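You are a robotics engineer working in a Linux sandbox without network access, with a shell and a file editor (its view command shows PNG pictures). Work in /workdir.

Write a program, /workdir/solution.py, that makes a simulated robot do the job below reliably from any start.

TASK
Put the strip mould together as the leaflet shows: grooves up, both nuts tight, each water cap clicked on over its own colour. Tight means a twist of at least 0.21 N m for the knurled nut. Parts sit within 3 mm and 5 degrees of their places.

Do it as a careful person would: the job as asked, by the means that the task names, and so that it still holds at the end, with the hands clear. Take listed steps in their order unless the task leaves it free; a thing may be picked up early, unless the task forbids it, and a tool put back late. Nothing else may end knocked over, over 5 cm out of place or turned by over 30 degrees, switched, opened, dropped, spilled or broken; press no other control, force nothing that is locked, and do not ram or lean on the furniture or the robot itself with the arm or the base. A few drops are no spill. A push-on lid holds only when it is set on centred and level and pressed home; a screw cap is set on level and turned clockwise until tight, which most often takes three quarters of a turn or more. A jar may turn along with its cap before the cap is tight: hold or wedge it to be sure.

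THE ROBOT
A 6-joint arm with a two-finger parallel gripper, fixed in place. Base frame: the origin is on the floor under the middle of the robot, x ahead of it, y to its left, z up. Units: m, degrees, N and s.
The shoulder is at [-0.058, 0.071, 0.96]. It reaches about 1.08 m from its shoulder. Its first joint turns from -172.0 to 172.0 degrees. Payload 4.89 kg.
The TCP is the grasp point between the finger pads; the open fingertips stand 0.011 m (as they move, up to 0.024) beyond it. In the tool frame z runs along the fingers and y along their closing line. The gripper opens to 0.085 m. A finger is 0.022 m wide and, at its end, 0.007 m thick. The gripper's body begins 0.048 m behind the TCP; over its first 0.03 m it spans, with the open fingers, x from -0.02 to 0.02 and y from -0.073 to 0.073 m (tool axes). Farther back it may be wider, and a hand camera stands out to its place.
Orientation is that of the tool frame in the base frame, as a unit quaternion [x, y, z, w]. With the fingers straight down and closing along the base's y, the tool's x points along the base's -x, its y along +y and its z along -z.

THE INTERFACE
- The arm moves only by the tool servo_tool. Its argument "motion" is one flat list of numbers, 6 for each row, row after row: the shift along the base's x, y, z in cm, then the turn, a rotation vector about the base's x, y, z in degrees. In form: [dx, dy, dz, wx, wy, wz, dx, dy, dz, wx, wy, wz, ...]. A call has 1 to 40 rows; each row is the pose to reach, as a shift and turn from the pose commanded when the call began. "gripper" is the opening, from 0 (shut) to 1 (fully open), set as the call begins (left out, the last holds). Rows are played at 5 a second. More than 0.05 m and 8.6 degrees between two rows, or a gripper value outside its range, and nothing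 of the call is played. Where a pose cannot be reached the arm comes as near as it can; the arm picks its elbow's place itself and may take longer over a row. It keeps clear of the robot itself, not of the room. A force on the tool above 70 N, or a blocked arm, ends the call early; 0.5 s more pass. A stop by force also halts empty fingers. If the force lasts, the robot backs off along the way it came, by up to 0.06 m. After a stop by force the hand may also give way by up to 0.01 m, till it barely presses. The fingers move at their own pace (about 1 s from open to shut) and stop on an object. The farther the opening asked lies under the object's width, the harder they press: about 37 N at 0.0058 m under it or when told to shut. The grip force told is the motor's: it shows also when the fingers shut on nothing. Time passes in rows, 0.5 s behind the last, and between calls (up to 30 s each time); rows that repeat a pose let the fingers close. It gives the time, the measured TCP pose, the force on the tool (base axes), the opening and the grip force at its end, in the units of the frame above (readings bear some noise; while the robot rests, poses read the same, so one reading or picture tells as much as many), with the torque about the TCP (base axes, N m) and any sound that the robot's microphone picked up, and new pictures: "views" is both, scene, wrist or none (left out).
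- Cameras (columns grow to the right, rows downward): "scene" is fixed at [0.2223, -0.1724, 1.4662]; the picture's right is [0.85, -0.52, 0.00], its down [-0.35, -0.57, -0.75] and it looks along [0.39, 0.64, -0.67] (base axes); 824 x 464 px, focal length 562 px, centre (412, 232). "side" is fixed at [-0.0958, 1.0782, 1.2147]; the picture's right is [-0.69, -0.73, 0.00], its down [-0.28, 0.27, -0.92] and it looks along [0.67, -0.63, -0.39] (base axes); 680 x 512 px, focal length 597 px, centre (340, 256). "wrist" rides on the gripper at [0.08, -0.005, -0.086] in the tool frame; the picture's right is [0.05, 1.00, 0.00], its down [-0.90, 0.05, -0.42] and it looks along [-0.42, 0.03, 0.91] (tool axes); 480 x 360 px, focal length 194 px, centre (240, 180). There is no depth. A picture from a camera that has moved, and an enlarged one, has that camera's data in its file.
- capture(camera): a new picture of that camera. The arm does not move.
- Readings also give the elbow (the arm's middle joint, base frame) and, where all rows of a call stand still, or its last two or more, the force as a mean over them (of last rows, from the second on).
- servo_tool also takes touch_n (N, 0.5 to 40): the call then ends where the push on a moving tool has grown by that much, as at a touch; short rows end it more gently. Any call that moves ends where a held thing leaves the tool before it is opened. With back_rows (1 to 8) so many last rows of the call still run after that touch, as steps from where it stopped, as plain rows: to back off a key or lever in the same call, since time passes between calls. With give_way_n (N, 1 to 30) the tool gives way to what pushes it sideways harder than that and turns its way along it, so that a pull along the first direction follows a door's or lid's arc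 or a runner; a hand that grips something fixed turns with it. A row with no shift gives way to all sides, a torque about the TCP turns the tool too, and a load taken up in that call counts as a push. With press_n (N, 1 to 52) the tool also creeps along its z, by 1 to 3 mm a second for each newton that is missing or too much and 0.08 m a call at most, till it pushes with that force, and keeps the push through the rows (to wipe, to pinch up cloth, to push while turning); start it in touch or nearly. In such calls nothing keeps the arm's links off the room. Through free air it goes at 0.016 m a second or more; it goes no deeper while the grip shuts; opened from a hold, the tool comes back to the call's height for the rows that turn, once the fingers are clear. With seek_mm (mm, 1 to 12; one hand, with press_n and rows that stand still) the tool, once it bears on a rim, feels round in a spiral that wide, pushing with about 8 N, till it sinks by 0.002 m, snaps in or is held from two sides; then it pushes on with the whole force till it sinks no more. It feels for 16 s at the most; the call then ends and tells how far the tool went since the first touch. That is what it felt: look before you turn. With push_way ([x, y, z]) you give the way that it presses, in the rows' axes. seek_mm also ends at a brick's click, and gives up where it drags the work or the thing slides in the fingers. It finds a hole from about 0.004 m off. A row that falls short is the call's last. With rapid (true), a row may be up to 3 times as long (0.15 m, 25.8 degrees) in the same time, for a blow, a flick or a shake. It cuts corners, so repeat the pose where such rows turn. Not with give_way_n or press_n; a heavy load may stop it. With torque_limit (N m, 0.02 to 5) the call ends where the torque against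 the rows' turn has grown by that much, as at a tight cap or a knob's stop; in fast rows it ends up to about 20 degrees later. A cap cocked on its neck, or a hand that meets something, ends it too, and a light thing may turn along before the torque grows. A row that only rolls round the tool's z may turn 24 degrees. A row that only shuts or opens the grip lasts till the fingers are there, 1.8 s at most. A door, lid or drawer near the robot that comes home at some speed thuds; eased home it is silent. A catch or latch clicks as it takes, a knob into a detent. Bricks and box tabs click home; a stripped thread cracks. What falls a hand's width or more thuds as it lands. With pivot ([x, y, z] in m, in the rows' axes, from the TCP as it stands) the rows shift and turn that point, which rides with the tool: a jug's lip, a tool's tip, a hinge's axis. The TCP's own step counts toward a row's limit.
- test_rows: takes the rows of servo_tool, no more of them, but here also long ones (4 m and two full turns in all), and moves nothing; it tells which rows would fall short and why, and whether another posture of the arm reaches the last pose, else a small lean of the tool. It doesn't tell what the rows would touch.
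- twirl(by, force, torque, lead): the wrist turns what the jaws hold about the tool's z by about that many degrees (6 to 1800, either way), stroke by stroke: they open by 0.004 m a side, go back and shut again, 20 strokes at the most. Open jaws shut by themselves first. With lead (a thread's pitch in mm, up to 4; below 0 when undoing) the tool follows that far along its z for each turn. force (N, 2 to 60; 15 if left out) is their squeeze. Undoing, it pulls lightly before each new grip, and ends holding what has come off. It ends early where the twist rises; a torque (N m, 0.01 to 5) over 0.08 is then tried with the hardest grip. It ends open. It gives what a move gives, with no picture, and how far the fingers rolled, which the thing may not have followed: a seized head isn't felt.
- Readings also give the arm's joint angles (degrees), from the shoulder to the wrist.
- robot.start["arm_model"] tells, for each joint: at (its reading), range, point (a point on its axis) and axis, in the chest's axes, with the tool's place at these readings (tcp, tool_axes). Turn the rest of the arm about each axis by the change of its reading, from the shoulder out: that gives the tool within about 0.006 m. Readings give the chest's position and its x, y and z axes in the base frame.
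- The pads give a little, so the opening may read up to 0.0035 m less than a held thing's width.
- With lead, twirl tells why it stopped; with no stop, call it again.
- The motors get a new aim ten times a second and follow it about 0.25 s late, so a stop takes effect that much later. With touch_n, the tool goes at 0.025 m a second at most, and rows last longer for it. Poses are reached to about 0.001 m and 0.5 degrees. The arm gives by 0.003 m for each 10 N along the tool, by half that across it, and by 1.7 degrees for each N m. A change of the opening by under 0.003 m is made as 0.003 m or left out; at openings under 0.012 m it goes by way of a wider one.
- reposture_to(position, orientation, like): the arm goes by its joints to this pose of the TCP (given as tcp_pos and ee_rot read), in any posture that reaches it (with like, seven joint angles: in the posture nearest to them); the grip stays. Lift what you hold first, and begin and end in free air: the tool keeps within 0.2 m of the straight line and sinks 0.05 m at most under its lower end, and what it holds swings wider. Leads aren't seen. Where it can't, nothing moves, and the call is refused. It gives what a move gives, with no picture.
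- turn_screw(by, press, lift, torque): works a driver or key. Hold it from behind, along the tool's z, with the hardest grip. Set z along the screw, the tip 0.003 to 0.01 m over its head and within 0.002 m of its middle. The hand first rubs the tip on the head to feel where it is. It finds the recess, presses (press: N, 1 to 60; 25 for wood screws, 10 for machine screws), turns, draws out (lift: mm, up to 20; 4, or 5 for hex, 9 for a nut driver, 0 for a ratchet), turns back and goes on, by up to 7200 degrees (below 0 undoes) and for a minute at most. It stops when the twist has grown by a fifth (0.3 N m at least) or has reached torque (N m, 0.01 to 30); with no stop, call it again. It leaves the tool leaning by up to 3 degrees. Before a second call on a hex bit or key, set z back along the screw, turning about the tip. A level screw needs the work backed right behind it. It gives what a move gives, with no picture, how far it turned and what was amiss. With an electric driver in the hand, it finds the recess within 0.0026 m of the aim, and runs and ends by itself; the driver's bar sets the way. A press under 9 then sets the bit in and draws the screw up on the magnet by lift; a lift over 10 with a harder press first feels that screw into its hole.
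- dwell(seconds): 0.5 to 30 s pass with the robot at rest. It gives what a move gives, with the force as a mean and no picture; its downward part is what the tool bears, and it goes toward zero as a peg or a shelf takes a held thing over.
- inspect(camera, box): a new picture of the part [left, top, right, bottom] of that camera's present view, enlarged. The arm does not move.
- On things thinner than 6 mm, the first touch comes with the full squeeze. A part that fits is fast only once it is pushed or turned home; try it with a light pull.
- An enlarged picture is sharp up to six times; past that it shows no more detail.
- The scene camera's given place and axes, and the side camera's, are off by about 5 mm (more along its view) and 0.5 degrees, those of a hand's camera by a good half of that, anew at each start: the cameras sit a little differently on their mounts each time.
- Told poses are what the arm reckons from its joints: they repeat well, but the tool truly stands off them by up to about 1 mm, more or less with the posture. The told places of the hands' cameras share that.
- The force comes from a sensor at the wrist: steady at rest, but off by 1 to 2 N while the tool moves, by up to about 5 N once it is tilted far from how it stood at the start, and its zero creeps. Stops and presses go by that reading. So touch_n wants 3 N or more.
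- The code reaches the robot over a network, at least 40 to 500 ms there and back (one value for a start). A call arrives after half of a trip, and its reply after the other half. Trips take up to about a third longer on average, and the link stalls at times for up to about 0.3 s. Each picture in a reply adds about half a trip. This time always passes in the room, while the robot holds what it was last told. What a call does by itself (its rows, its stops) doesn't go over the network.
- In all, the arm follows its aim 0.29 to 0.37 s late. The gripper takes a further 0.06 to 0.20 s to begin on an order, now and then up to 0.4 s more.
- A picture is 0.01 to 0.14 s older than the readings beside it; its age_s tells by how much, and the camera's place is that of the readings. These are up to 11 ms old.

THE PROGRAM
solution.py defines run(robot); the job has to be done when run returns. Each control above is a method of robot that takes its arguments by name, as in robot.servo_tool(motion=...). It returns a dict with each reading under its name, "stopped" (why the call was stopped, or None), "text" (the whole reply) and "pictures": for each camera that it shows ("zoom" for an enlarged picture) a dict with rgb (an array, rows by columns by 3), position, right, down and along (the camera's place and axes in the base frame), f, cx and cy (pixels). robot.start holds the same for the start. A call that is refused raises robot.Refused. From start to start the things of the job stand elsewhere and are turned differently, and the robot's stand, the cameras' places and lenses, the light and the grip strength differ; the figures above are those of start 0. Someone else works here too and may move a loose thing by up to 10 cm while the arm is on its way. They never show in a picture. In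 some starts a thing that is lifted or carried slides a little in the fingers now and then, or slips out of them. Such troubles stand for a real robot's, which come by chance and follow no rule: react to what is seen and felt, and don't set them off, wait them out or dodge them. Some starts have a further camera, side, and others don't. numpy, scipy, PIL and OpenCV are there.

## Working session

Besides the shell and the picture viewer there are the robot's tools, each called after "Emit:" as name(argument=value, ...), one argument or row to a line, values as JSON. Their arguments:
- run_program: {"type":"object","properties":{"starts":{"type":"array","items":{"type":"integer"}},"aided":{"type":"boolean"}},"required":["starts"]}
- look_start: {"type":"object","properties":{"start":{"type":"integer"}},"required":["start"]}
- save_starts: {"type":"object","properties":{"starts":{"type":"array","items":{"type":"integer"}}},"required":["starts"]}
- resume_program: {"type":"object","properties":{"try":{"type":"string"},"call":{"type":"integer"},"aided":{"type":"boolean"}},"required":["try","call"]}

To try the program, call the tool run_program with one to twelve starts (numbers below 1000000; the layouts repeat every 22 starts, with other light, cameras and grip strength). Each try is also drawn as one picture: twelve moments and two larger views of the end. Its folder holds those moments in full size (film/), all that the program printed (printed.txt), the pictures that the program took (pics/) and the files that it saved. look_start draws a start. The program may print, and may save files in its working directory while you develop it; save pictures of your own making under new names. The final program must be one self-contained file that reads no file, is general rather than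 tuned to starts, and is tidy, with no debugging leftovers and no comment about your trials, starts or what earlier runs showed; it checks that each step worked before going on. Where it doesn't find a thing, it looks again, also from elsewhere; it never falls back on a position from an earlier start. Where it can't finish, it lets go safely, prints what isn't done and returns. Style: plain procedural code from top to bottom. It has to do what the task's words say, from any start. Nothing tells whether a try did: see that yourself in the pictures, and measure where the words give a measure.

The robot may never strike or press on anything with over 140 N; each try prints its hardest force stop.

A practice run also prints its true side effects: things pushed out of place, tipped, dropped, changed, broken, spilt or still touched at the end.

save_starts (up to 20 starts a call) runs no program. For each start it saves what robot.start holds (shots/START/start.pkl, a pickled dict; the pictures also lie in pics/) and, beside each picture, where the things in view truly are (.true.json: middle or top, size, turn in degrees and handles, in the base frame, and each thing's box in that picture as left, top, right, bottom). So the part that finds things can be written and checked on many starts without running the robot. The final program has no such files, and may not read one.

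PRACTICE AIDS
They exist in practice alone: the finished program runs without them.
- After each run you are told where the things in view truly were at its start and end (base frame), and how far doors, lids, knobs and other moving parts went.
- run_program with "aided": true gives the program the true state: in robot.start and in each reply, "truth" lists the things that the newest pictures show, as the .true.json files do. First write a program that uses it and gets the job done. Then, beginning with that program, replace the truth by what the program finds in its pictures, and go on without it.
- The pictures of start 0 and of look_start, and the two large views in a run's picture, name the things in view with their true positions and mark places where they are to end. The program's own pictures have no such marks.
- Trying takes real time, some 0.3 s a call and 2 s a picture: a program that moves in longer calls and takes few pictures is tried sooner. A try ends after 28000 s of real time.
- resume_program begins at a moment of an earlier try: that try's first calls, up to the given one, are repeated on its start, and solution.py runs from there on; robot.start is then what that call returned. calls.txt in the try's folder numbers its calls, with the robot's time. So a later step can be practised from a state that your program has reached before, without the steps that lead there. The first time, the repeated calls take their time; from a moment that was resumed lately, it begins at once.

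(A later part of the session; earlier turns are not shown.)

```bash
cd /workdir && cat src/90_job.py
```

```text
# ---------------------------------------------------------------- putting in

# How far a part goes down from where it first meets its guide, and how far short of its
# seat it may stop and yet be caught by the guide.
TRAVEL = {"runner block": (12, 7.5), "cavity insert": (12, 9.3), "end stop": (12, 7.5), "guide pillar": (12, 6),
          "top plate": (35, 12), "guide bush": (34, 7.5), "sprue bush": (11, 7.5), "locating ring": (11, 6.5),
          "knurled nut": (15, 12), "red cap": (12, 7), "blue cap": (12, 7)}


def direct_plan(kind, loose, seat):
    """The loose part and the grip with which it goes straight to its seat, if there is one."""
    for lean in (0,) if kind == "knurled nut" else (0, 6, -6, 12, -12):
        plans = []
        for thing in loose:
            if thing.pose[2, 2] < 0.9:
                continue
            tree, level = obstacles(thing), settled(kind, thing.pose)
            early = 9 if kind == "cavity insert" else 2
            starts = [(thing.pose @ inv(level) @ H, w) for H, w in grips(kind, level, lean)]
            starts = [(ease(H, w + 12, tree, 3 if thing.astray else 0.5), H, w) for H, w in starts]
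            ends = [(ease(raised(H, early), w + 8, tree), H, w) for H, w in grips(kind, seat, lean)]
            for (first, H, width), (second, goal, other_width) in product(starts, ends):
                if first + second > -np.inf and abs(width - other_width) < 2:
                    plans.append((first + second - width / 15, thing, H, width, goal @ inv(H) @ thing.pose))
        if plans:
            dev('plan', lean, max(plan[0] for plan in plans))  #dev
            return max(plans, key=lambda plan: plan[0])[1:]


def sight_base(point):
    """See exactly where the mould is, round a point of it."""
    view = look(point + np.array(list(product((-70, 70), (-70, 70), (0,)))), 4)
    S.held.pose = S.hand @ S.grip
    others = scenery(S.things[0])
    T = search("base", [S.base], [view], 3, 0.75, others)[0]
    T, score = fit("base", T, [view], [2, 2, 0.02, 0, 0, 0.3], others, 1)
    dev('base', score, change(np.eye(4), inv(S.base) @ T).round(2))  #dev
    if score < 0.28:
        raise Trouble("the mould is not where it was")
    move_base(raised(T, S.table - T[2, 3]))


def lower_in(place):
    """Lower the held part into its place on the mould; returns how far short it stopped."""
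    kind = S.held.kind
    depth, caught = np.array(TRAVEL[kind]) * S.scale
    for nudge in ((0, 0), (0, 0), (1.2, 0), (-1.2, 0), (0, 1.2), (0, -1.2), (2.4, 0), (-2.4, 0)):
        if not sight_load():
            raise Trouble(f"the {kind} is not seen in the fingers")
        sight_base((S.base @ place)[:3, 3])
        goal = S.base @ place @ inv(S.grip) @ pose(*nudge)
        slide(raised(goal, depth + 3))
        slide(raised(goal, -2), step=2, touch_n=10)
        short = S.hand[2, 3] - goal[2, 3]
        if is_long(kind):  # an end that catches tilts it in the fingers
            short = apply(S.hand @ S.grip - S.base @ place, corners(kind))[:, 2].max() if sight_load() else np.inf
        dev('LOWERED', kind, nudge, change(inv(S.base) @ goal, inv(S.base) @ S.hand).round(2), short)  #dev
        if short < caught:
            return short
        slide(raised(goal, depth + 5), step=6, rest=1)
    raise Trouble(f"the {kind} does not go in")


def press(thing, force):
    """Press a part with the fingertips till it snaps in or bears the force; returns its height over its seat."""
    width = {"guide bush": 16, "locating ring": 27}.get(thing.kind, 0) * S.scale
    top = apply(thing.pose, [0, 0, corners(thing.kind)[:, 2].max()])
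    tree = obstacles(thing)
    yaws = heading(thing.pose[:, 0]) + np.arange(0, 360, 15 if is_round(thing.kind) else 180)
    H = max((hand_down(top + [0, 0, 0.1 * abs(lean)], yaw, lean) @ pose(z=-tip_length(width))
             for yaw in yaws for lean in (0, 6, -6, 12, -12)),
            key=lambda H: ease(raised(H, 8), width, tree) - norm(change(S.aim, H)[3:]) / 100 - 50 * abs(H[2, 0]))
    back_off(35)
    play(swing(S.aim, raised(H, 22)) + [raised(H, 22)] * 3, width)
    slide(raised(H, -4), step=2, touch_n=10)
    for _ in range(11):
        if S.hand[2, 3] < H[2, 3] - 3:
            S.things, S.handled = [other for other in S.things if other is not thing], None
            raise Trouble(f"no {thing.kind} is felt in its place")
        if S.clicked or S.force[2] > force or not slide(raised(S.aim, -3.5), rest=2):
            break
    height = S.hand[2, 3] - H[2, 3]
    dev('PRESSED', thing.kind, S.force[2], height, S.clicked)  #dev
    slide(raised(H, 12), step=6)
    return height


def tighten(short):
    """Run the gripped nut, so far short of its seat, down its stud until it takes the twist."""
    torque = float(np.clip(0.0115 * S.reply["grip_force"], 0.26, 0.32))  # short of where the pads slip
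    goal, S.held = raised(S.hand, -short), None
    for _ in range(8):
        note(S.robot.twirl(by=1800, force=20, torque=torque, lead=float(np.clip(short / 2.5, 0.1, 1.5))))
        S.aim, S.steady = S.hand.copy(), 0
        dev_move([S.aim], {})  #dev
        short = max(0, short - 1.4 * S.reply["fingers rolled"] / 360)
        if S.reply["stopped"]:
            break
        slide(tool_pose(goal[:3, 3] + [0, 0, short], np.array([0, 0, -1]), roll_of(S.hand)), rest=1)
    return "torque asked for" in S.reply["text"] and short < 2


def is_seated(thing):
    """Whether the picture shows the part in its seat."""
    views = [picture_of(thing.kind, thing.pose, 6)]
    freedom = [0.5, 0.5, 0.1, 0, 0, 0 if is_round(thing.kind) else 1]
    T = search(thing.kind, [thing.pose], views, 1.5, 0.5, scenery(thing))[0]
    score = max(fit(thing.kind, guess, views, freedom, scenery(thing), 0.5)[1] for guess in (T, thing.pose))
    dev('seated', thing.kind, score, change(inv(S.base) @ thing.pose, inv(S.base) @ T).round(2))  #dev
    return score > 0.3


def fetch(kind, loose, place):
    """Take one of the loose parts over its place; returns the place, the way round that it goes in."""
    plan = direct_plan(kind, loose, S.base @ place)
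    for _ in range(4):
        if plan is None:
            bring_round(loose)
            plan = direct_plan(kind, loose, S.base @ place)
    if plan is None:
        raise Trouble(f"no grip takes the {kind} to its place")
    thing, H, width, seat = plan
    pick(thing, H, width)
    travel(raised(seat, TRAVEL[kind][0] * S.scale + sag()) @ inv(S.grip))
    return inv(S.base) @ seat


def put_in(kind, place):
    """Fit a part of this kind in its place on the mould."""
    seat = S.base @ place
    loose = [thing for thing in things(kind) if not thing.fitted]
    loose = ([thing for thing in loose if norm(change(seat, thing.pose)[:2]) < 15]
             or [thing for thing in loose if thing.astray] or loose)
    S.in_vain = 0 if loose else S.in_vain + 1
    if not loose:
        raise Trouble(f"no {kind} is found")
    thing = S.handled = loose[0]
    short, S.clicked = thing.pose[2, 3] - seat[2, 3], False
    caught = (norm(change(seat, thing.pose)[:2]) < 2.5 and short < TRAVEL[kind][1] * S.scale
              and thing.pose[2, 2] > 0.98)
    if not caught:
        place = fetch(kind, loose, place)
        thing, short = S.held, lower_in(place)
    elif kind == "knurled nut":
        H = min((H for H, _ in grips(kind, raised(seat, short))), key=lambda H: abs(roll_of(H)))
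        travel(raised(H, 30), 45)
        slide(H, step=5, touch_n=6)
        play([S.aim], width=0)
    if kind == "knurled nut":
        done = tighten(short)
    else:
        let_go()
        done = short < 1.5 and not caught
    thing.pose = S.base @ place
    if kind.endswith("cap"):
        done = press(thing, 52) < 0.2 or S.clicked
    elif not done and kind != "knurled nut":
        done = any(press(thing, force) < 2 for force in (12, 40))
    back_off()
    if not (is_seated(thing) and done):
        raise Trouble(f"the {kind} is not home")
    thing.fitted, S.failed = True, []


def look_over():
    """Make sure that the parts on top are still in their places."""
    travel(within_reach(S.base @ hand_down([0, -40, 150], 90)), 85)
    gone = [thing for thing in S.things if thing.fitted and thing.pose[2, 3] > S.table + 14
            and thing.kind != "top plate" and not is_seated(thing)]
    for thing in gone:
        thing.fitted = False
    if gone:
        raise Trouble(f"the {gone[0].kind} has left its place")


def read_steps(views):
    """The leaflet's steps: each part with its place on the mould."""
    places = [("runner block", 0, 0, 8), ("cavity insert", 0, 19, 8), ("cavity insert", 0, -19, 8),
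              ("end stop", -109, 0, 8), ("end stop", 109, 0, 8),
              ("guide pillar", -130, 0, 8), ("guide pillar", 130, 0, 8), ("top plate", 0, 0, 30),
              ("guide bush", -130, 0, 31), ("guide bush", 130, 0, 31), ("sprue bush", 0, 0, 31),
              ("locating ring", 0, 0, 42), ("knurled nut", -62, 0, 42), ("knurled nut", 62, 0, 42)]
    for x, y in NIPPLES:
        collar = apply(S.base, [apply(pose(x, y, 18, yaw), [7, 0, 0]) * S.scale for yaw in range(0, 360, 30)])
        red, _, blue = np.median([sample(view.rgb, project(view, collar))
                                  for view in nearest_views(views, collar[0], 3)], axis=(0, 1))
        places.append(("red cap" if red > blue else "blue cap", x, y, 18.5))
    return [(kind, pose(*np.array(at) * S.scale, yaw=90 * (kind == "end stop"))) for kind, *at in places]


def open_steps():
    return [(kind, place) for kind, place in S.steps if not any(
        thing.fitted and norm(change(S.base @ place, thing.pose)[:3]) < 5 for thing in things(kind))]


def get_clear():
    """After a mishap: put back what is still held, and lift the hand."""
    play([S.aim] * 5)
    if S.held and S.width > 5:
        slide(within_reach(raised(S.aim, 10), 0))
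        came_from, S.grip = S.taken
        return set_down(came_from)
    S.held = None
    back_off(30)


def assemble():
    """See how things stand, and do the steps that are still open."""
    if not S.things:
        find_base()
        calibrate()
    views = survey()
    take_stock(views)
    S.steps = S.steps or read_steps(views)
    dev_stocked()  #dev
    for kind, place in open_steps():
        devlog('=====', kind, place[:2, 3].round())  #dev
        put_in(kind, place)
        if kind == "knurled nut":  # its jolts can shake other parts out
            look_over()
    look_over()
    back_off(80)


def run(robot):
    begin(robot)
    setbacks = []  # how many steps were open at each mishap
    while len(setbacks) < 14 and setbacks.count(len(open_steps())) < 5:
        try:
            if setbacks:
                get_clear()
            assemble()
            print("The mould is put together.")
            return
        except (Trouble, robot.Refused) as trouble:
            devlog('TROUBLE', trouble)  #dev
            print("Setback:", trouble)
            setbacks.append(len(open_steps()))
    print("Not done:", ", ".join(kind for kind, _ in open_steps()) if S.steps else "all steps")
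    try:
        get_clear()
    except (Trouble, robot.Refused):  # leave the part on whatever is under it
        S.held = None
        slide(raised(S.aim, -150), step=4, touch_n=5)
        let_go()
        back_off()
```

```bash
cd /workdir && cat src/80_grip.py src/70_ways.py
```

```text
# ---------------------------------------------------------------- gripping

# Height of the fingertips over a part's foot when it is held for putting in.
GRIP_HEIGHT = {"runner block": 13.5, "cavity insert": 15, "end stop": 13.5, "guide pillar": 35,
               "top plate": 1.5, "guide bush": 12.5, "sprue bush": 12.5, "locating ring": 1.5,
               "knurled nut": 4, "red cap": 4, "blue cap": 4}


def grips(kind, T, lean=0.0, height=None, shift=0.0):
    """Hand poses, each with the width it shuts on, that take the thing lying level at T."""
    centre, skin = apply(T, middle(kind)), apply(T, edges(kind, 2)[0])
    height = GRIP_HEIGHT[kind] * S.scale if height is None else height
    height += T[2, 3] - resting(kind, T)[2, 3] + 11 * abs(np.sin(np.radians(lean)))
    level_axis = T[:3, 0 if abs(T[2, 2]) > 0.99 or not is_round(kind) and abs(T[2, 0]) < 0.9 else 2]
    found = []
    for yaw in heading(level_axis) + np.arange(0, 360, 15 if is_round(kind, T) else 90):
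        H = hand_down(apply(pose(*centre[:2], height, yaw), [shift, 0, 0]), yaw, lean)
        width = np.ptp(skin @ H[:3, 1])
        if width < 70:
            found.append((H @ pose(z=-tip_length(width)), width))
    return found


def bite(kind, grip, width):
    """How far the pads reach over the thing when it sits so in the hand."""
    pad = np.array(list(product(range(-11, 12), [width / 2 - 0.15], tip_length(width) - np.arange(30))))
    touched = pad[outside(kind, apply(inv(grip), pad)) < 0]
    return norm(np.ptp(touched, axis=0)) if len(touched) else 0.0


def room_for(H, width, tree):
    """How freely the hand, so far open, comes to H and leaves it; below zero if it cannot."""
    way = [H, H @ pose(z=-15), H @ pose(z=-50), raised(H, 20), raised(H, 42)]
    if any(slack(T) < 1 for T in way) or any(norm(change(H, failed)) < 5 for failed in S.failed):
        return -100.0
    return clearance(way + [raised(H, 90)], width, tree)


def ease(H, width, tree, least=0.5):
    """A mark for a hand pose: room counts most, then an unwound wrist."""
    room = room_for(H, width, tree)
    return min(room, 8) - abs(roll_of(H)) / 100 if room > least else -np.inf


def picture_of(kind, T, margin):
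    box = corners(kind)
    return look(apply(T, box + np.sign(box - middle(kind)) * margin), 4 if is_long(kind) else 1)


def is_there(thing, reach):
    """Look at a thing where it is thought to be; if it is there, take over its exact pose."""
    kind, T, others = thing.kind, thing.pose, scenery(thing)
    views = [picture_of(kind, T, reach)]
    T = search(kind, turned(kind, T, reach / 2, 7), views, reach, 0.75, others)[0]
    T, score = fit(kind, T, views, [3, 3, 0, 0, 0, 0 if is_round(kind, T) else 5], others, 1)
    dev('there', kind, score, change(inv(S.base) @ thing.pose, inv(S.base) @ T).round(2))  #dev
    if score > 0.31:
        thing.pose = T
    return score > 0.31


def sight_load():
    """See how the part sits in the fingers; False if it is not seen there."""
    kind, axes, others = S.held.kind, S.hand[:3, :3], scenery(S.held)
    T, long = S.hand @ S.grip, is_long(kind)
    views = [picture_of(kind, T, 5)]
    kept, kept_score = fit(kind, T, views, [0.5, 0.5, 0.02, 0.5 * long, 0.05, long], others, 0.5, axes)
    pads, slid = S.hand @ pose(z=tip_length(S.width) - 5), kept_score < 0.42
    guesses = [pads @ pose(pitch=tilt) @ inv(pads) @ T for tilt in np.linspace(-1, 1, 13) * (9 if long else 24)]
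    rough = [search(kind, guesses, views, 9, 0.75, others, axes.T[[0, 2]])]
    for way in (-7, 0, 7, 14) if slid else ():
        rough += matches(kind, pose(*axes[:, 2] * way) @ guesses, views, 3.75, 0.75, others, axes.T[[0, 2]])
    T, score = max((fit(kind, guess, views, [2, 1, 3, long or slid, 4, long], others, 1, axes) for guess, _ in rough),
                   key=lambda match: match[1])
    dev('load', kind, kept_score, change(S.grip, inv(S.hand) @ kept).round(2), score, change(S.grip, inv(S.hand) @ T).round(2))  #dev
    if score < max(0.46, kept_score + (0.05 if long else 0.12)):
        T, score = kept, kept_score
    if score > 0.28:
        S.grip = inv(S.hand) @ T
    return score > 0.28


def opening(kind, grip, width):
    """How far the fingers open to pass down either side of the thing."""
    skin = apply(grip, surface(kind))
    between = (abs(skin[:, 0]) < 14) & (skin[:, 2] < tip_length(width) + 3)
    return max(width + 10, 2 * abs(skin[between, 1]).max(initial=0) + 6)


def underside(H, width):
    """The height of the hand's lowest point."""
    balls = hand_balls(width)
    return (apply(H, balls[:, :3])[:, 2] - balls[:, 3]).min()


def shortfall(rest, grip, width):
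    """How high over the bench a part so held still is when the fingers are down."""
    return 1 - underside(rest @ inv(grip), width)


def pick(thing, H, width, askew=None):
    """Take the thing with the hand at H; set askew from there, the fingers turn it as they shut."""
    kind, wanted = thing.kind, inv(H) @ thing.pose
    offset = np.eye(4) if askew is None else askew
    S.failed.append(H @ offset)  # until it has worked
    travel(H @ offset @ pose(z=-50), opening(kind, inv(offset) @ wanted, width))
    S.handled = thing
    if not is_there(thing, 2 if thing.astray else 8) and not thing.astray:  # a stray has had a closer look
        raise Trouble(f"the {kind} is not where it was")
    H = thing.pose @ inv(wanted) @ offset
    if not slide(H, step=5, touch_n=6):
        raise Trouble("the fingers met something")
    play([H], width=0)
    if not -4 < S.width - width < (2.5 if askew is None else 8):
        let_go(12)
        raise Trouble(f"the fingers did not shut on the {kind}")
    grip = inv(S.hand @ inv(offset)) @ thing.pose
    grip[1, 3] -= apply(grip, middle(kind))[1]
    thing.pose = S.hand @ grip
    if askew is None and is_there(thing, 2):
        grip = inv(S.hand) @ thing.pose
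    if not is_long(kind):  # the pads square it up
        grip[:3, :3] = wanted[:3, :3]
    S.held, S.grip, S.taken = thing, grip, (S.hand @ grip, grip)
    dev('grip', S.width - width, change(wanted, S.grip).round(2))  #dev
    if not slide(raised(S.aim, 18 if kind == "guide pillar" else 8), step=4):
        raise Trouble(f"the {kind} did not come along")


def let_go(by=8):
    play([S.aim], width=S.width + by)
    if S.held:
        S.held.pose = S.hand @ S.grip
    S.held = None


def back_off(by=45):
    slide(within_reach(S.aim @ pose(z=-by), 0), step=12, rest=1)


def free_spot(thing, rest, grip, width):
    """The nearest pose on the bench where the held thing can be left, and gripped again with ease."""
    kind, tree = thing.kind, obstacles(thing)
    card = cKDTree(apply(things("leaflet")[0].pose, surface("leaflet"))[:, :2])
    spots = apply(raised(S.bench, -7), cells()[::8, ::8].reshape(-1, 3))
    spots = spots[is_on_bench(spots, 1) & (tree.query(spots + [0, 0, 7])[0] > 32) & (card.query(spots[:, :2])[0] > 80)]
    skin, lift, poor = edges(kind, 6)[0], max(0, shortfall(rest, grip, width)), []
    for spot in sorted(spots, key=lambda spot: norm(spot - thing.pose[:3, 3])):
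        if (slack(tool_pose(spot + [0, 0, 100], np.array([0, 0, -1]), 0)) < 12
                or any(norm(spot - other) < 50 for other in poor)):
            continue
        rated = []
        for yaw in range(0, 360, 20):
            T = pose(*spot, yaw) @ rest
            points = apply(T, skin)
            if (tree.query(points)[0].min() > 10 and is_on_bench((points + spot) / 2, 1).all()
                    and room_for(raised(T, lift) @ inv(grip), width + 10, tree) > 5):
                rated.append((abs(roll_of(T @ inv(grip)) - roll_of(thing.pose @ inv(grip))), T))
        for _, T in sorted(rated, key=lambda entry: entry[0])[:1 if is_round(kind, rest) else None]:
            if rest[2, 2] > 0.99:
                if any(room_for(H, w + 12, tree) > 6 for H, w in grips(kind, T)):
                    return T
            elif any(regrips(kind, T, tree, 3)):
                return T
            else:
                poor.append(spot)


def set_down(T):
    """Stand the held part at T."""
    thing = S.held
    travel(raised(T, 27) @ inv(S.grip))
    if extent(thing.kind).max() > 50 and sight_load():
        slide(raised(T, 24) @ inv(S.grip))
    goal = raised(T, max(-1.5, shortfall(raised(T, -S.table), S.grip, S.width))) @ inv(S.grip)
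    slide(goal, step=3, touch_n=5)
    if S.hand[2, 3] > goal[2, 3] + 10:
        raise Trouble(f"the {thing.kind} met something")
    let_go(10)
    thing.pose, thing.astray = T, False
    back_off()


def awkward_grips(kind, T):
    """Leaning, shifted and askew grips on the thing lying at T, the plainest first."""
    long, upright = is_long(kind), T[2, 2] > 0.99
    shifts = (0, -15, -30) if long else (0, 4, 8, -4, -8)
    skews = (0, 8, -8, 16, -16, 24, -24) if long else range(-45, 46, 15)
    if is_round(kind) or abs(T[2, 0]) > 0.9:
        skews = (0,)
    halfway = apply(resting(kind, T), middle(kind))[2]
    heights = (1.5, max(3, 2 * halfway - 9), -4.5) if upright or halfway < 15 else (halfway - 13, halfway + 1)
    for lean, skew, shift, height in sorted(product(range(-48, 49, 8), skews, shifts, heights), key=lambda way:
                                            (way[0] / 30) ** 2 + abs(way[1]) / 8 + abs(way[2]) / 20):
        for H, width in grips(kind, T, lean, height + 0.3 * abs(skew) * long, shift * np.sign(lean or 1)):
            if long:
                about = pose(z=apply(inv(H) @ T, middle(kind))[2], pitch=90)
            else:
                about = inv(H) @ pose(*apply(T, middle(kind)))
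            if skew == 0:
                yield H, width, None
            elif width < 25:
                yield H, width, about @ pose(yaw=skew) @ inv(about)


def canted_grips(kind, T):
    """Grips on the very edge of a narrow, upright part, the hand canted sideways to pass an obstacle."""
    length, width, _ = extent(kind)
    if T[2, 2] < 0.99 or width > 35:
        return
    skews, yaws = ((0,), range(0, 360, 5)) if is_round(kind) else ((0, 8, -8, 16, -16), (0, 180))
    ways = product(skews, (-32, -28, -24, -16, -8, 8, 16, 24, 28, 32), range(0, 49, 8), (7, 2), yaws)
    for skew, cant, lean, inward, yaw in sorted(ways, key=lambda way: norm(way[:2])):
        edge = T @ pose(yaw=yaw) @ pose(inward - length / 2, 0, 10)
        hand = hand_down([0, 0, 0], 0, lean) @ pose(z=-tip_length(width))
        start = edge @ pose(yaw=skew, roll=cant) @ hand
        if slack(start) < 0:
            continue
        lift = T[2, 3] + 2 - underside(start, opening(kind, inv(start) @ T, width))
        if min(bite(kind, pose(yaw=side) @ inv(raised(start, lift)) @ T, width) for side in (0, 180)) > 6:
            H = edge @ pose(roll=0.4 * cant) @ hand  # the part tilts only some of the way with the pads
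            yield raised(H, lift), width, inv(H) @ start


def righted(kind, T, H):
    """The part, held at H, tipped with the hand toward upright; None if this grip gains nothing.

    A long part on its side has to go by way of its end.
    """
    def uprightness(U):
        return U[2, 2] - 0.6 * abs(U[2, 1]) * is_long(kind)

    tilt = angle_between(T[:3, 2], [0, 0, 1])
    for turn in (tilt, -tilt, 90, -90):
        tipped = H @ pose(pitch=turn)
        U = tipped @ inv(H) @ T
        rests = abs(U[2, :3]).max() > 0.999 or is_round(kind) and abs(U[2, 2]) < 0.03
        if tipped[2, 2] < -0.6 and rests and (U[2, 2] > 0.99 or uprightness(U) > uprightness(T) + 0.5):
            return resting(kind, U)


def regrips(kind, T, tree, room, source=awkward_grips, as_it_lies=False):
    """The grips with so much room by which the part at T can be set down anew, and how it rests then."""
    level = settled(kind, T)
    for H, width, askew in source(kind, level):
        if askew is not None and level[2, 2] < 0.99 and not as_it_lies:  # too loose a hold to tip it by
            continue
        grip = inv(H) @ level
        start = T @ inv(grip) @ (np.eye(4) if askew is None else askew)
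        if start[2, 2] > -0.5 or slack(start) < 0 or abs(roll_of(start)) > 165 or bite(kind, grip, width) < 4 + room:
            continue
        rest = resting(kind, level) if as_it_lies else righted(kind, level, H)
        if rest is None or underside(start, width) < S.table + 1:
            continue
        if (shortfall(rest, grip, width) < 7 * (is_round(kind) and not is_round(kind, rest))  # it cannot topple
                and room_for(start, opening(kind, inv(start) @ T, width), tree) > room):
            yield T @ inv(grip), width, askew, rest


def bring_round(loose):
    """Set one of the parts, which lie too far out, hemmed in or on the wrong face, down anew."""
    means = (awkward_grips, False), (canted_grips, False), (awkward_grips, True)
    loose = sorted(loose, key=lambda thing: norm(thing.pose[:3, 3] - S.shoulder))
    for (source, as_it_lies), room, thing in product(means, (4, 2, 0.5), loose):
        kind, T = thing.kind, thing.pose
        for H, width, askew, rest in islice(regrips(kind, T, obstacles(thing), room, source, as_it_lies), 3):
            spot = free_spot(thing, rest, inv(H) @ T, width)
            if spot is not None:
                dev('bring', kind, source.__name__, as_it_lies, angle_between(H[:3, 2], [0, 0, -1]), None if askew is None else change(np.eye(4), askew).round(), room, roll_of(H), (inv(S.base) @ T)[:2, 3].round(), (inv(S.base) @ spot)[:2, 3].round(), T[2, :3].round(1), spot[2, :3].round(1))  #dev
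                pick(thing, H, width, askew)
                return set_down(spot)
    S.failed = []
    raise Trouble(f"the {loose[0].kind} cannot be gripped")


# ---------------------------------------------------------------- keeping clear

def surface(kind):
    """Points all over a thing's skin, in its own frame."""
    if kind not in S.skins:
        box, step = corners(kind), 8 if kind == "leaflet" else 2.5
        axes = [np.linspace(a, b, int((b - a) / step) + 2) for a, b in zip(box[0], box[-1])]
        grid = np.stack(np.meshgrid(*axes), -1).reshape(-1, 3)
        gap = outside(kind, grid)
        S.skins[kind] = np.vstack([grid[(gap < 0.01) & (gap > -step)], edges(kind, step)[0]])
    return S.skins[kind]


def obstacles(without=None):
    return cKDTree(np.vstack([S.clutter] + [apply(T, surface(kind)) for kind, T in scenery(without)]))


def clearance(poses, width, tree, load=()):
    """The least gap between the robot, with the points of its load, and all else."""
    balls = [robot_balls(T, width) for T in poses]
    balls += [np.c_[apply(T, load), np.zeros(len(load))] for T in poses if len(load)]
    balls = np.vstack(balls)
    nearest = tree.query(balls[:, :3], distance_upper_bound=70)[0]
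    return (np.minimum(nearest, balls[:, 2] - S.table + 6) - balls[:, 3]).min()


def before_leaflet(T):
    """The pose, drawn forward to where the hand turns clear of the leaflet."""
    card = things("leaflet")[0].pose
    back = np.cross([0, 0, 1], card[:3, 0])
    return pose(*-back * max(0, (T[:3, 3] - card[:3, 3]) @ back + 150)) @ T


def ways_out(T, height):
    """Ways from T into free air: straight up, also forward, or round the leaflet's end as well."""
    card = things("leaflet")[0].pose
    up = within_reach(raised(T, height - T[2, 3]), 0)
    aside = within_reach(pose(*card[:3, 0] * 70 * np.sign(apply(inv(card), T[:3, 3])[0])) @ up, 0)
    return [up], [up, before_leaflet(up)], [up, aside, before_leaflet(aside)]


def sag():
    """The room to leave under the held part, which may slide down in the fingers."""
    return np.clip(tip_length(S.width) - apply(S.grip, corners(S.held.kind))[:, 2].min(), 8, 22)


def travel(goal, width=None):
    """Go to goal by the lowest way on which the robot and its load keep clear."""
    if width is not None and width < S.width - 20:
        play([S.aim], width)
    tree = obstacles(S.held)
    load = apply(S.grip, edges(S.held.kind, 6)[0]) if S.held else ()
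    widest = max(S.width, width or 0)
    ends = [(T, min(6, clearance([T], widest, tree, load)) - 2) for T in (S.aim, goal)]

    def is_clear(T, caution):  # it may be as tight as at the way's ends only close to them
        gap = min(10, *(gap + norm(change(end, T) * [1, 1, 0, 3, 3, 3]) / 8 for end, gap in ends))
        return slack(T) > -1 and clearance([T], widest, tree, load) > min(gap, caution * gap)

    lowest = S.table + 110
    if S.held:
        lowest = S.table + 19 + sag() + max(T[2, 3] - apply(T, load)[:, 2].min() for T in (S.aim, goal))
    lowest = max(lowest, *(min(T[2, 3], S.table + 150) for T in (S.aim, goal)))
    for caution, height in product((1, 0.3), lowest + np.array([0, 10, 20, 30, 45, 60, 80, 120])):
        for out, back in sorted(product(ways_out(S.aim, height), ways_out(goal, height)),
                                key=lambda pair: len(pair[0] + pair[1])):
            stops = out + back[::-1]
            rows = line(S.aim, stops[0], 20)
            rows += [T for A, B in zip(stops, stops[1:]) for T in [A] + swing(A, B)]
            rows += [stops[-1]] + line(stops[-1], goal, 20) + [goal]
            if all(is_clear(T, caution) for A, B in zip([S.aim] + rows, rows) for T in line(A, B, 14)):
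                dev('travel height', height - S.table, 'stops', len(out), len(back))  #dev
                if not play(rows, width):
                    raise Trouble("the arm was stopped on its way")
                return
    raise Trouble("there is no clear way")
```

```bash
cd /workdir && cat src/80_strays.py src/30_arm.py
```

```text
# ---------------------------------------------------------------- parts that have gone astray

VOXEL = 3.0
EITHER_WAY_UP = ("end stop", "guide pillar", "locating ring", "top plate")


def silhouette(view, kind, T, margin):
    mask = np.zeros(view.rgb.shape[:2], np.uint8)
    outline = cv2.convexHull(project(view, apply(T, edges(kind, 3)[0])).clip(-9999, 9999).astype(np.int32))
    cv2.fillConvexPoly(mask, outline, 1)
    cv2.polylines(mask, [outline], True, 1, 1 + int(2 * margin * pixels_per_mm(view, T[:3, 3])))
    return mask > 0


def differing(these, those):
    """The entries of one scenery that the other does not have."""
    return [(kind, T) for kind, T in these if not any(
        kind == other and abs(apply(T, corners(kind)) - apply(U, corners(kind))).max() < 1.5 for other, U in those)]


def bare_bench(view):
    return cv2.resize(cv2.medianBlur(view.rgb[::8, ::8].copy(), 35), view.rgb.shape[1::-1])


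def tidied(view):
    """The view as it would be with none but the known things on the bench."""
    known = np.any([silhouette(view, kind, T, 3) for kind, T in scenery()], axis=0)
    return SimpleNamespace(**{**vars(view), "rgb": np.where(known[..., None], view.rgb, bare_bench(view))})


def novelty(view, first):
    """For each pixel, how unlike the first look at the bench it is, the known changes aside."""
    now, then = (np.log(cv2.GaussianBlur(v.rgb.astype(np.float32), (0, 0), 1.2) + 20) for v in (view, first))
    marks = apply(pose(*view.hand[:2, 3], S.table + 10), list(product((-80, 80), (-80, 80), (0,))))
    warp = cv2.getPerspectiveTransform(*np.float32([project(first, marks), project(view, marks)]))
    then = cv2.warpPerspective(then, warp, now.shape[1::-1], borderMode=cv2.BORDER_REPLICATE)
    then += np.median((now - then)[::8, ::8], axis=(0, 1))
    near = np.ones((5, 5))
    unlike = norm(now - np.clip(now, cv2.erode(then, near), cv2.dilate(then, near)), axis=2)
    unlike_bench = norm(now - np.log(bare_bench(view) + np.float32(20)), axis=2) - 0.05
    for gone in differing(S.first_scenery, scenery()):  # its shadow has gone with it
        unlike[silhouette(view, *gone, 0)] = np.inf
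        np.minimum(unlike, unlike_bench, out=unlike, where=silhouette(view, *gone, 15))
    for mask in (silhouette(view, kind, T, 1) for kind, T in scenery() if kind != "base"):
        if mask.any():
            unlike[mask] = np.minimum(unlike[mask], norm(now[mask] - np.median(now[mask], axis=0), axis=1))
    return np.clip((unlike - 0.1) / 0.3, 0, 1)


def voxels_of(grid):
    return np.moveaxis(np.indices(grid.shape[:3]), 0, -1)


def occupancy(kind, views, earlier):
    """A grid over the bench: in what share of the views each voxel looks new, and the grid's frame."""
    frame = S.bench @ pose(*cells()[0, 0, :2], -2 * VOXEL) @ np.diag([VOXEL] * 3 + [1])
    shape = (np.r_[2 * cells()[-1, -1, :2], extent(kind).max() + 60] / VOXEL).astype(int)
    sums = np.zeros((*shape, 2), np.float32)
    layer = apply(frame, voxels_of(sums[:, :, :1])[:, :, 0])
    for view, first in zip(views, earlier):
        eye = camera_of(view)[:3, 3]
        sight = rays(view, np.dstack(np.indices(view.rgb.shape[:2])[::-1, 4::8, 4::8]))
        ground = eye + sight * (S.table - eye[2]) / np.minimum(sight[..., 2:], -0.1)
        seen = ~hidden(view, ground.reshape(-1, 3)).reshape(ground.shape[:2]) / norm(ground - eye, axis=2) ** 2
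        seen *= S.top.find_simplex(ground[..., :2]) >= 0
        seen = cv2.resize(np.pad(seen[1:-1, 1:-1], 1).astype(np.float32) * 1e5, view.rgb.shape[1::-1])
        coloured = colour_masks(cv2.GaussianBlur(view.rgb, (0, 0), 0.8), tint(view)).get(COLOUR[kind], 1)
        image = np.dstack([seen * novelty(view, first) * (0.5 + 0.5 * coloured), seen]).astype(np.float32)
        for k in range(shape[2]):
            sums[:, :, k] += sample(image, project(view, layer + [0, 0, k * VOXEL]))
    return sums[..., 0] / np.maximum(sums[..., 1], 1), frame


def taken_up(shape, frame, placed, margin):
    """Which voxels lie within that margin of the placed things."""
    taken = np.zeros(shape, np.float32)
    for kind, T in placed:
        box = apply(inv(frame) @ T, corners(kind))
        low, high = np.clip([box.min(0) - 5, box.max(0) + 6], 0, shape).astype(int)
        for k in range(low[2], high[2]):
            part = taken[low[0]:high[0], low[1]:high[1], k:k + 1]
            part[outside(kind, apply(inv(T) @ frame, voxels_of(part) + [*low[:2], k])) < margin] = 1
    return taken


def lumps(kind, views, earlier):
    """The places where something new has the part's bulk: for each a mark and the poses that fill it best."""
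    filled, frame = occupancy(kind, views, earlier)
    taken, size, dice = taken_up(filled.shape, frame, scenery(), -0.5), extent(kind), np.random.default_rng(0)
    taken[:, :, 1] = 1
    taken = np.maximum.accumulate(taken[:, :, ::-1], axis=2)[:, :, ::-1]  # and all that lies under it
    filled = filled ** 2 * (1 - taken)
    probes = dice.uniform(-1, 1, (4000, 3)) * (size / 2 + 7)
    gap = outside(kind, probes + middle(kind))
    inner, outer = probes[gap < -1][:100], probes[(gap > 3) & (gap < 7)][:100]

    def mean_of(grid, points, places, turns):
        voxels = apply(inv(frame), places[:, None] + points @ turns.inv().as_matrix())
        return ndimage.map_coordinates(grid, voxels.T, order=1, mode="nearest").mean(0)

    def marks_of(*poses):
        return mean_of(filled, inner, *poses) - 0.5 * mean_of(filled, outer, *poses) - 2 * mean_of(taken, inner, *poses)

    low = filled[:, :, :int(80 / VOXEL)]
    density = ndimage.uniform_filter(low, 3) - 0.7 * ndimage.uniform_filter(low, 25)
    density *= is_on_bench(apply(frame, voxels_of(low[:, :, :1])), 120)
    found = []
    for _ in range(8):
        seed = apply(frame, np.unravel_index(density.argmax(), density.shape))
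        places, turns = np.tile(seed, (300, 1)), Rotation.from_quat(dice.normal(size=(300, 4)))
        marks = marks_of(places, turns)
        for stride in np.geomspace(0.3, 0.02, 40 + int(size.max() / 2)):  # every pose climbs by itself
            shifts, spins = dice.normal(0, stride, (2, 300, 3)) * (dice.random((2, 300, 3)) < 0.5)
            tried = places + turns.apply(shifts * size), turns * Rotation.from_rotvec(spins * size.max() / 200)
            new = marks_of(*tried) - (abs(tried[1].inv().apply(seed - tried[0])) > size / 2 + 6).any(1)
            better = np.flatnonzero(new - marks >= min(0, (new - marks).max()))
            places[better], turns[better], marks[better] = tried[0][better], tried[1][better], new[better]
        poses = [twist(np.r_[places[i], turns[i].as_rotvec(degrees=True)]) @ pose(*-middle(kind))
                 for i in np.argsort(-marks)[:40 if is_long(kind) else 200]]
        if all(norm(places[marks.argmax()] - apply(others[0], middle(kind))) > 15 for _, others in found):
            found.append((marks.max(), poses))
        density *= 1 - taken_up(low.shape, frame, [(kind, poses[0]), (kind, pose(*seed - middle(kind)))], 12)
    return sorted(found, key=lambda lump: -lump[0])


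def flips(kind, T):
    """The poses in which the part has much the same outline as in T, as far as they are to be told apart."""
    rolls = range(0, 360, 90 if kind == "cavity insert" else 180)
    poses = [T @ pose(*middle(kind), roll=roll) @ pose(*-middle(kind)) for roll in rolls]
    return [max(poses, key=lambda U: U[2, 2])] if kind in EITHER_WAY_UP else poses


def best_fit(kind, guesses, views):
    """Of the guesses, fitted freely or flat on the bench, the pose that the most edges bear out, and its score."""
    def rated(T, score):  # a part neither floats, nor sinks into anything, nor is all but hidden
        skin = apply(T, surface(kind))
        gap = min([skin[:, 2].min() - S.table] + [outside(other, apply(inv(U), skin)).min() for other, U in others])
        count, most = (sum(len(visible_edges(kind, T, view, cover)[0]) for view in views) for cover in (others, ()))
        score = score * min(1, 2 * count / (most + 1)) - np.clip(abs(gap) - 1.5, 0, 5) * 0.04
        return (score - 0.2 + 0.04 * is_flat(kind, T)) * count, T, score

    def fits(guess):
        T, score = fit(kind, guess, views, [3, 3, 3, 10, 10, 0 if is_round(kind) else 10], others, 2, guess[:3, :3])
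        yield rated(T, score)
        flat = pose(*apply(T, middle(kind))[:2], S.table) @ resting(kind, settled(kind, T))
        if abs(flat[2, 3] - T[2, 3]) < 8:
            yield rated(*fit(kind, flat, views, [3, 3, 0, 0, 0, 0 if is_round(kind, flat) else 10], others, 2))

    def best_of(poses):
        return max((entry for T in poses for entry in fits(T)), key=lambda entry: entry[0])[1:]

    centre = apply(guesses[0], middle(kind))
    others = [(other, U) for other, U in scenery()
              if outside(other, apply(inv(U), centre)) < 40 + extent(kind).max() / 2]
    rough = sorted(matches(kind, guesses, views, 6, 1.5, others, np.eye(3)), key=lambda match: -match[1])
    return best_of(flips(kind, best_of(T for T, _ in rough[:12])[0]))


def close_ups(thing):
    """Pictures of a thing from three sides."""
    centre, tree, places, views = apply(thing.pose, middle(thing.kind)), obstacles(), [], []
    for yaw, (back, height) in product(range(0, 360, 15), ((30, 100), (0, 130), (80, 130), (80, 200))):
        H = within_reach(hand_down(apply(pose(*centre, yaw), [-back, 0, height]), yaw))
        view = SimpleNamespace(**{**vars(S.lens), "told": H @ S.mount, "hand": H, "width": 85})
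        if nearest_views([view], centre, 1) and room_for(H, 85, tree) > 20:
            places.append(H)
    for roll in (-105, 0, 105) if places else ():
        H = min(places, key=lambda H: abs(roll_of(H) - roll) + norm(H[:3, 3] - centre) / 3)
        S.failed.append(H)  # until it has worked
        travel(H, 85)
        S.failed.pop()
        views.append(picture_of(thing.kind, thing.pose, 8))
    return views


def is_another(kind, T, score, earlier):
    """Whether the match at T is a known part, or a look-alike that has been there all along."""
    def is_among(placed):
        return any(kind == other and norm(apply(U, middle(kind)) - centre) < 6 for other, U in placed)

    centre = apply(T, middle(kind))
    before = fit(kind, T, nearest_views(earlier, centre, 4), [1, 1, 0, 0, 0, 0], S.first_scenery, 1)[1]
    return is_among(scenery()) or before > 0.85 * score and not is_among(S.first_scenery)


def find_stray(kind, views, earlier, least):
    """Find a part, however it lies, where the earlier views show none; least is the rating that it needs."""
    places = lumps(kind, views, earlier)[:4]
    if S.handled and S.handled.kind == kind and not S.handled.fitted:
        places.append((0.2, [S.handled.pose]))
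    rated = []
    for mark, guesses in places:
        near = nearest_views(views, apply(guesses[0], middle(kind)), 4)
        if len(near) >= 2:
            T, score = best_fit(kind, guesses, near)
            dev('lump', kind, mark, score, apply(inv(S.base) @ T, middle(kind)).round(1), T[2, :3].round(2), is_another(kind, T, score, earlier))  #dev
            if score > max(0.12, least - 0.1 - mark) and not is_another(kind, T, score, earlier):
                rated.append((score + mark, mark, [T] + guesses, near))
    for _, mark, guesses, near in sorted(rated, key=lambda entry: -entry[0])[:2]:
        pictures = close_ups(add_thing(kind, guesses[0]))
        S.things.pop()
        T, score = best_fit(kind, guesses, pictures + near[:2])
        dev('STRAY', kind, mark, score, apply(inv(S.base) @ T, middle(kind)).round(1), T[2, :3].round(2), is_flat(kind, T))  #dev
        if score > max(0.18, least - mark):
            add_thing(kind, T).astray = True
            return


# ---------------------------------------------------------------- the arm

def read_arm(start):
    """Link lengths of the arm, from its model."""
    model = start["arm_model"]
    point = (np.array(model["point"]) + start["chest position"]) * 1000
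    axis = np.array(model["axis"])
    tcp = (np.array(model["tcp"]) + start["chest position"]) * 1000
    S.shoulder = np.r_[point[0, :2], point[1, 2]]
    S.upper_arm = norm(np.cross(point[3] - point[1], axis[1]))
    S.forearm = norm(np.cross(point[4] - point[3], axis[1]))
    S.wrist_side = (point[5] - point[0]) @ axis[1]
    S.wrist_ahead = abs((point[6] - point[5]) @ axis[5])
    S.tool_length = abs((tcp - point[5]) @ axis[6])


def wrist(position, way):
    """For a tool at position pointing along way: the wrist's centre, its side and forward axes."""
    centre = position - S.tool_length * way
    out = (centre - S.shoulder)[:2]
    turn = np.arctan2(out[1], out[0]) - np.arcsin(min(1, S.wrist_side / norm(out)))
    side = np.array([-np.sin(turn), np.cos(turn), 0])
    return centre, side, unit(np.cross(way, side))


def roll_of(T):
    """The last joint's angle; zero with the camera on the robot's side."""
    ahead = wrist(T[:3, 3], T[:3, 2])[2]
    return np.degrees(np.arctan2(ahead @ T[:3, 1], -ahead @ T[:3, 0]))


def tool_pose(position, way, roll):
    T = np.eye(4)
    back = -wrist(position, way)[2]
    T[:3] = np.c_[back, np.cross(way, back), way, position]
    return T @ pose(yaw=roll)


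def hand_down(position, yaw, lean=0.0):
    """Fingers down, the camera behind them as seen along yaw, the tips leaning ahead."""
    return pose(*position, yaw=yaw, pitch=180 - lean)


def forearm_end(T):
    centre, side, ahead = wrist(T[:3, 3], T[:3, 2])
    return centre - S.wrist_ahead * ahead - S.wrist_side * side


def slack(T):
    """How much of the arm's length is to spare at this pose; below zero it is out of reach."""
    if abs(roll_of(T)) > 172:
        return -100.0
    span = norm(forearm_end(T) - S.shoulder)
    return min(S.upper_arm + S.forearm - 3 - span, span - 170)


def tip_length(width):
    """How far the fingertips stand beyond the TCP; the fingers swing on 57.5 mm links."""
    return np.sqrt(57.5 ** 2 - (width / 2 - 5.5) ** 2) - 33.3


def hand_balls(width):
    """The gripper and its camera as balls (x, y, z, radius) in the tool frame."""
    y, tip = width / 2, tip_length(width)
    finger = [(x, y + 3.7, tip - back, 3.7)
              for x in (-7.6, -2.5, 2.5, 7.6) for back in np.linspace(3.7, 36, 8)]
    finger += [(x, y + out, tip - back, 1.5) for x in (-9.6, 9.6) for out in (1.4, 5.8) for back in (1.5, 8)]
    finger += [(x, y + 7, tip - back, 6) for x in (-3, 3) for back in (24, 33)]
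    finger += [(x, side, z, 11) for x in (-8, 8) for side, z in (
        (y + 12, tip - 48), (y + 21, tip - 55), (y / 2 + 38, tip - 72), (y / 4 + 46, -70),
        (y / 4 + 46, -88), (y / 2 + 12, -48), (y / 4 + 14, -64), (34, -88))]
    finger = np.array(finger)
    body = [(x, y, -60, 12) for x in (-8, 8) for y in (-12, 0, 12)]
    body += [(0, 0, -98, 38), (0, 0, -135, 42), (0, 0, -170, 42), (0, 0, -205, 42),
             (-42, 0, -118, 27), (*apply(S.mount, [0, 0, -17]), 25), (52, 0, -120, 14)]
    return np.vstack([finger, finger * [1, -1, 1, 1], body])


def robot_balls(T, width):
    """The hand, wrist and forearm as balls in the base frame."""
    hand = hand_balls(width)
    centre, side, ahead = wrist(T[:3, 3], T[:3, 2])
    end = forearm_end(T)
    span = min(norm(end - S.shoulder), S.upper_arm + S.forearm)
    along = (span ** 2 + S.upper_arm ** 2 - S.forearm ** 2) / (2 * span)
    out = unit(end - S.shoulder)
    elbow = (S.shoulder + along * out
             + np.sqrt(max(0, S.upper_arm ** 2 - along ** 2)) * np.cross(out, side))
    chain = [centre, centre - (S.wrist_ahead + 15) * ahead, end - 20 * side, elbow]
    links = np.vstack([np.linspace(a, b, 6) for a, b in zip(chain, chain[1:])])
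    return np.vstack([np.c_[apply(T, hand[:, :3]), hand[:, 3]],
                      np.c_[links, np.full(len(links), 46)]])


def note(reply):
    """Take over the readings of a reply."""
    S.reply = reply
    S.hand = pose(*np.array(reply["tcp_pos"]) * 1000)
    S.hand[:3, :3] = Rotation.from_quat(reply["ee_rot"]).as_matrix()
    S.width = reply["width"] * 1000
    S.force = np.array(reply.get("mean force", reply["wrist_force"]))
    S.clicked |= any(row.startswith("heard") and ("snap" in row or "click" in row)
                     for row in reply["text"].splitlines())


def play(poses, width=None, **options):
    """Move through the poses, one a row. True if the arm got through them all.

    Rows count from the commanded pose, which the robot does not tell; S.aim keeps track of it.
    """
    if width is not None:
        options["gripper"] = float(np.clip(width / 85, 0, 1))
    for first in range(0, len(poses), 40):
        batch = poses[first:first + 40]
        rows = np.array([change(S.aim, T) for T in batch])
        note(S.robot.servo_tool(motion=(rows / [10, 10, 10, 1, 1, 1]).ravel().tolist(), **options))
        dev_move(batch, options)  #dev
        if "on the row's line" in S.reply["text"] and "touch_n" in options:
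            way = rows[-1, :3]
            S.aim = changed(S.aim, rows[-1] * (change(S.aim, S.hand)[:3] @ way) / (way @ way + 1e-9))
            return False
        if S.reply["stopped"] or "out of reach" in S.reply["text"]:
            S.aim, S.steady = S.hand.copy(), 0
            if S.held and "left the tool" in S.reply["text"]:
                raise Trouble(f"the {S.held.kind} has slipped out of the fingers")
            return False
        S.aim = batch[-1].copy()
        if norm(S.force) < 8 and "touch_n" not in options:
            off = change(S.aim, S.hand)
            S.steady = 1 if norm(off[:3]) > 3 or norm(off[3:]) > 2 else min(S.steady + 1, 20)
            S.aim = changed(S.aim, off / S.steady)
    return True


def line(A, B, step):
    """Poses from A to B in rows of at most step."""
    v = change(A, B)
    n = int(max(1, np.ceil(norm(v[:3]) / step), np.ceil(norm(v[3:]) / 7)))
    return [changed(A, v * (i + 1) / n) for i in range(n)]


def slide(goal, step=25, rest=0, **options):
    """Go straight to goal and stay for so many rows."""
    return play(line(S.aim, goal, step) + [goal] * rest, **options)


def swing(A, B):
    """Rows from A to B that keep the last joint within its range."""
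    rolls = roll_of(A), roll_of(B)
    n = max(1, int(norm(change(A, B)[:3]) / 40))
    while True:
        poses = [tool_pose((1 - t) * A[:3, 3] + t * B[:3, 3], unit((1 - t) * A[:3, 2] + t * B[:3, 2]),
                           (1 - t) * rolls[0] + t * rolls[1]) for t in np.arange(1, n + 1) / n]
        steps = np.array([change(a, b) for a, b in zip([A] + poses, poses)])
        excess = max(norm(steps[:, :3], axis=1).max() / 40, norm(steps[:, 3:], axis=1).max() / 8)
        if excess <= 1:
            return poses
        n = int(n * excess) + 1
```

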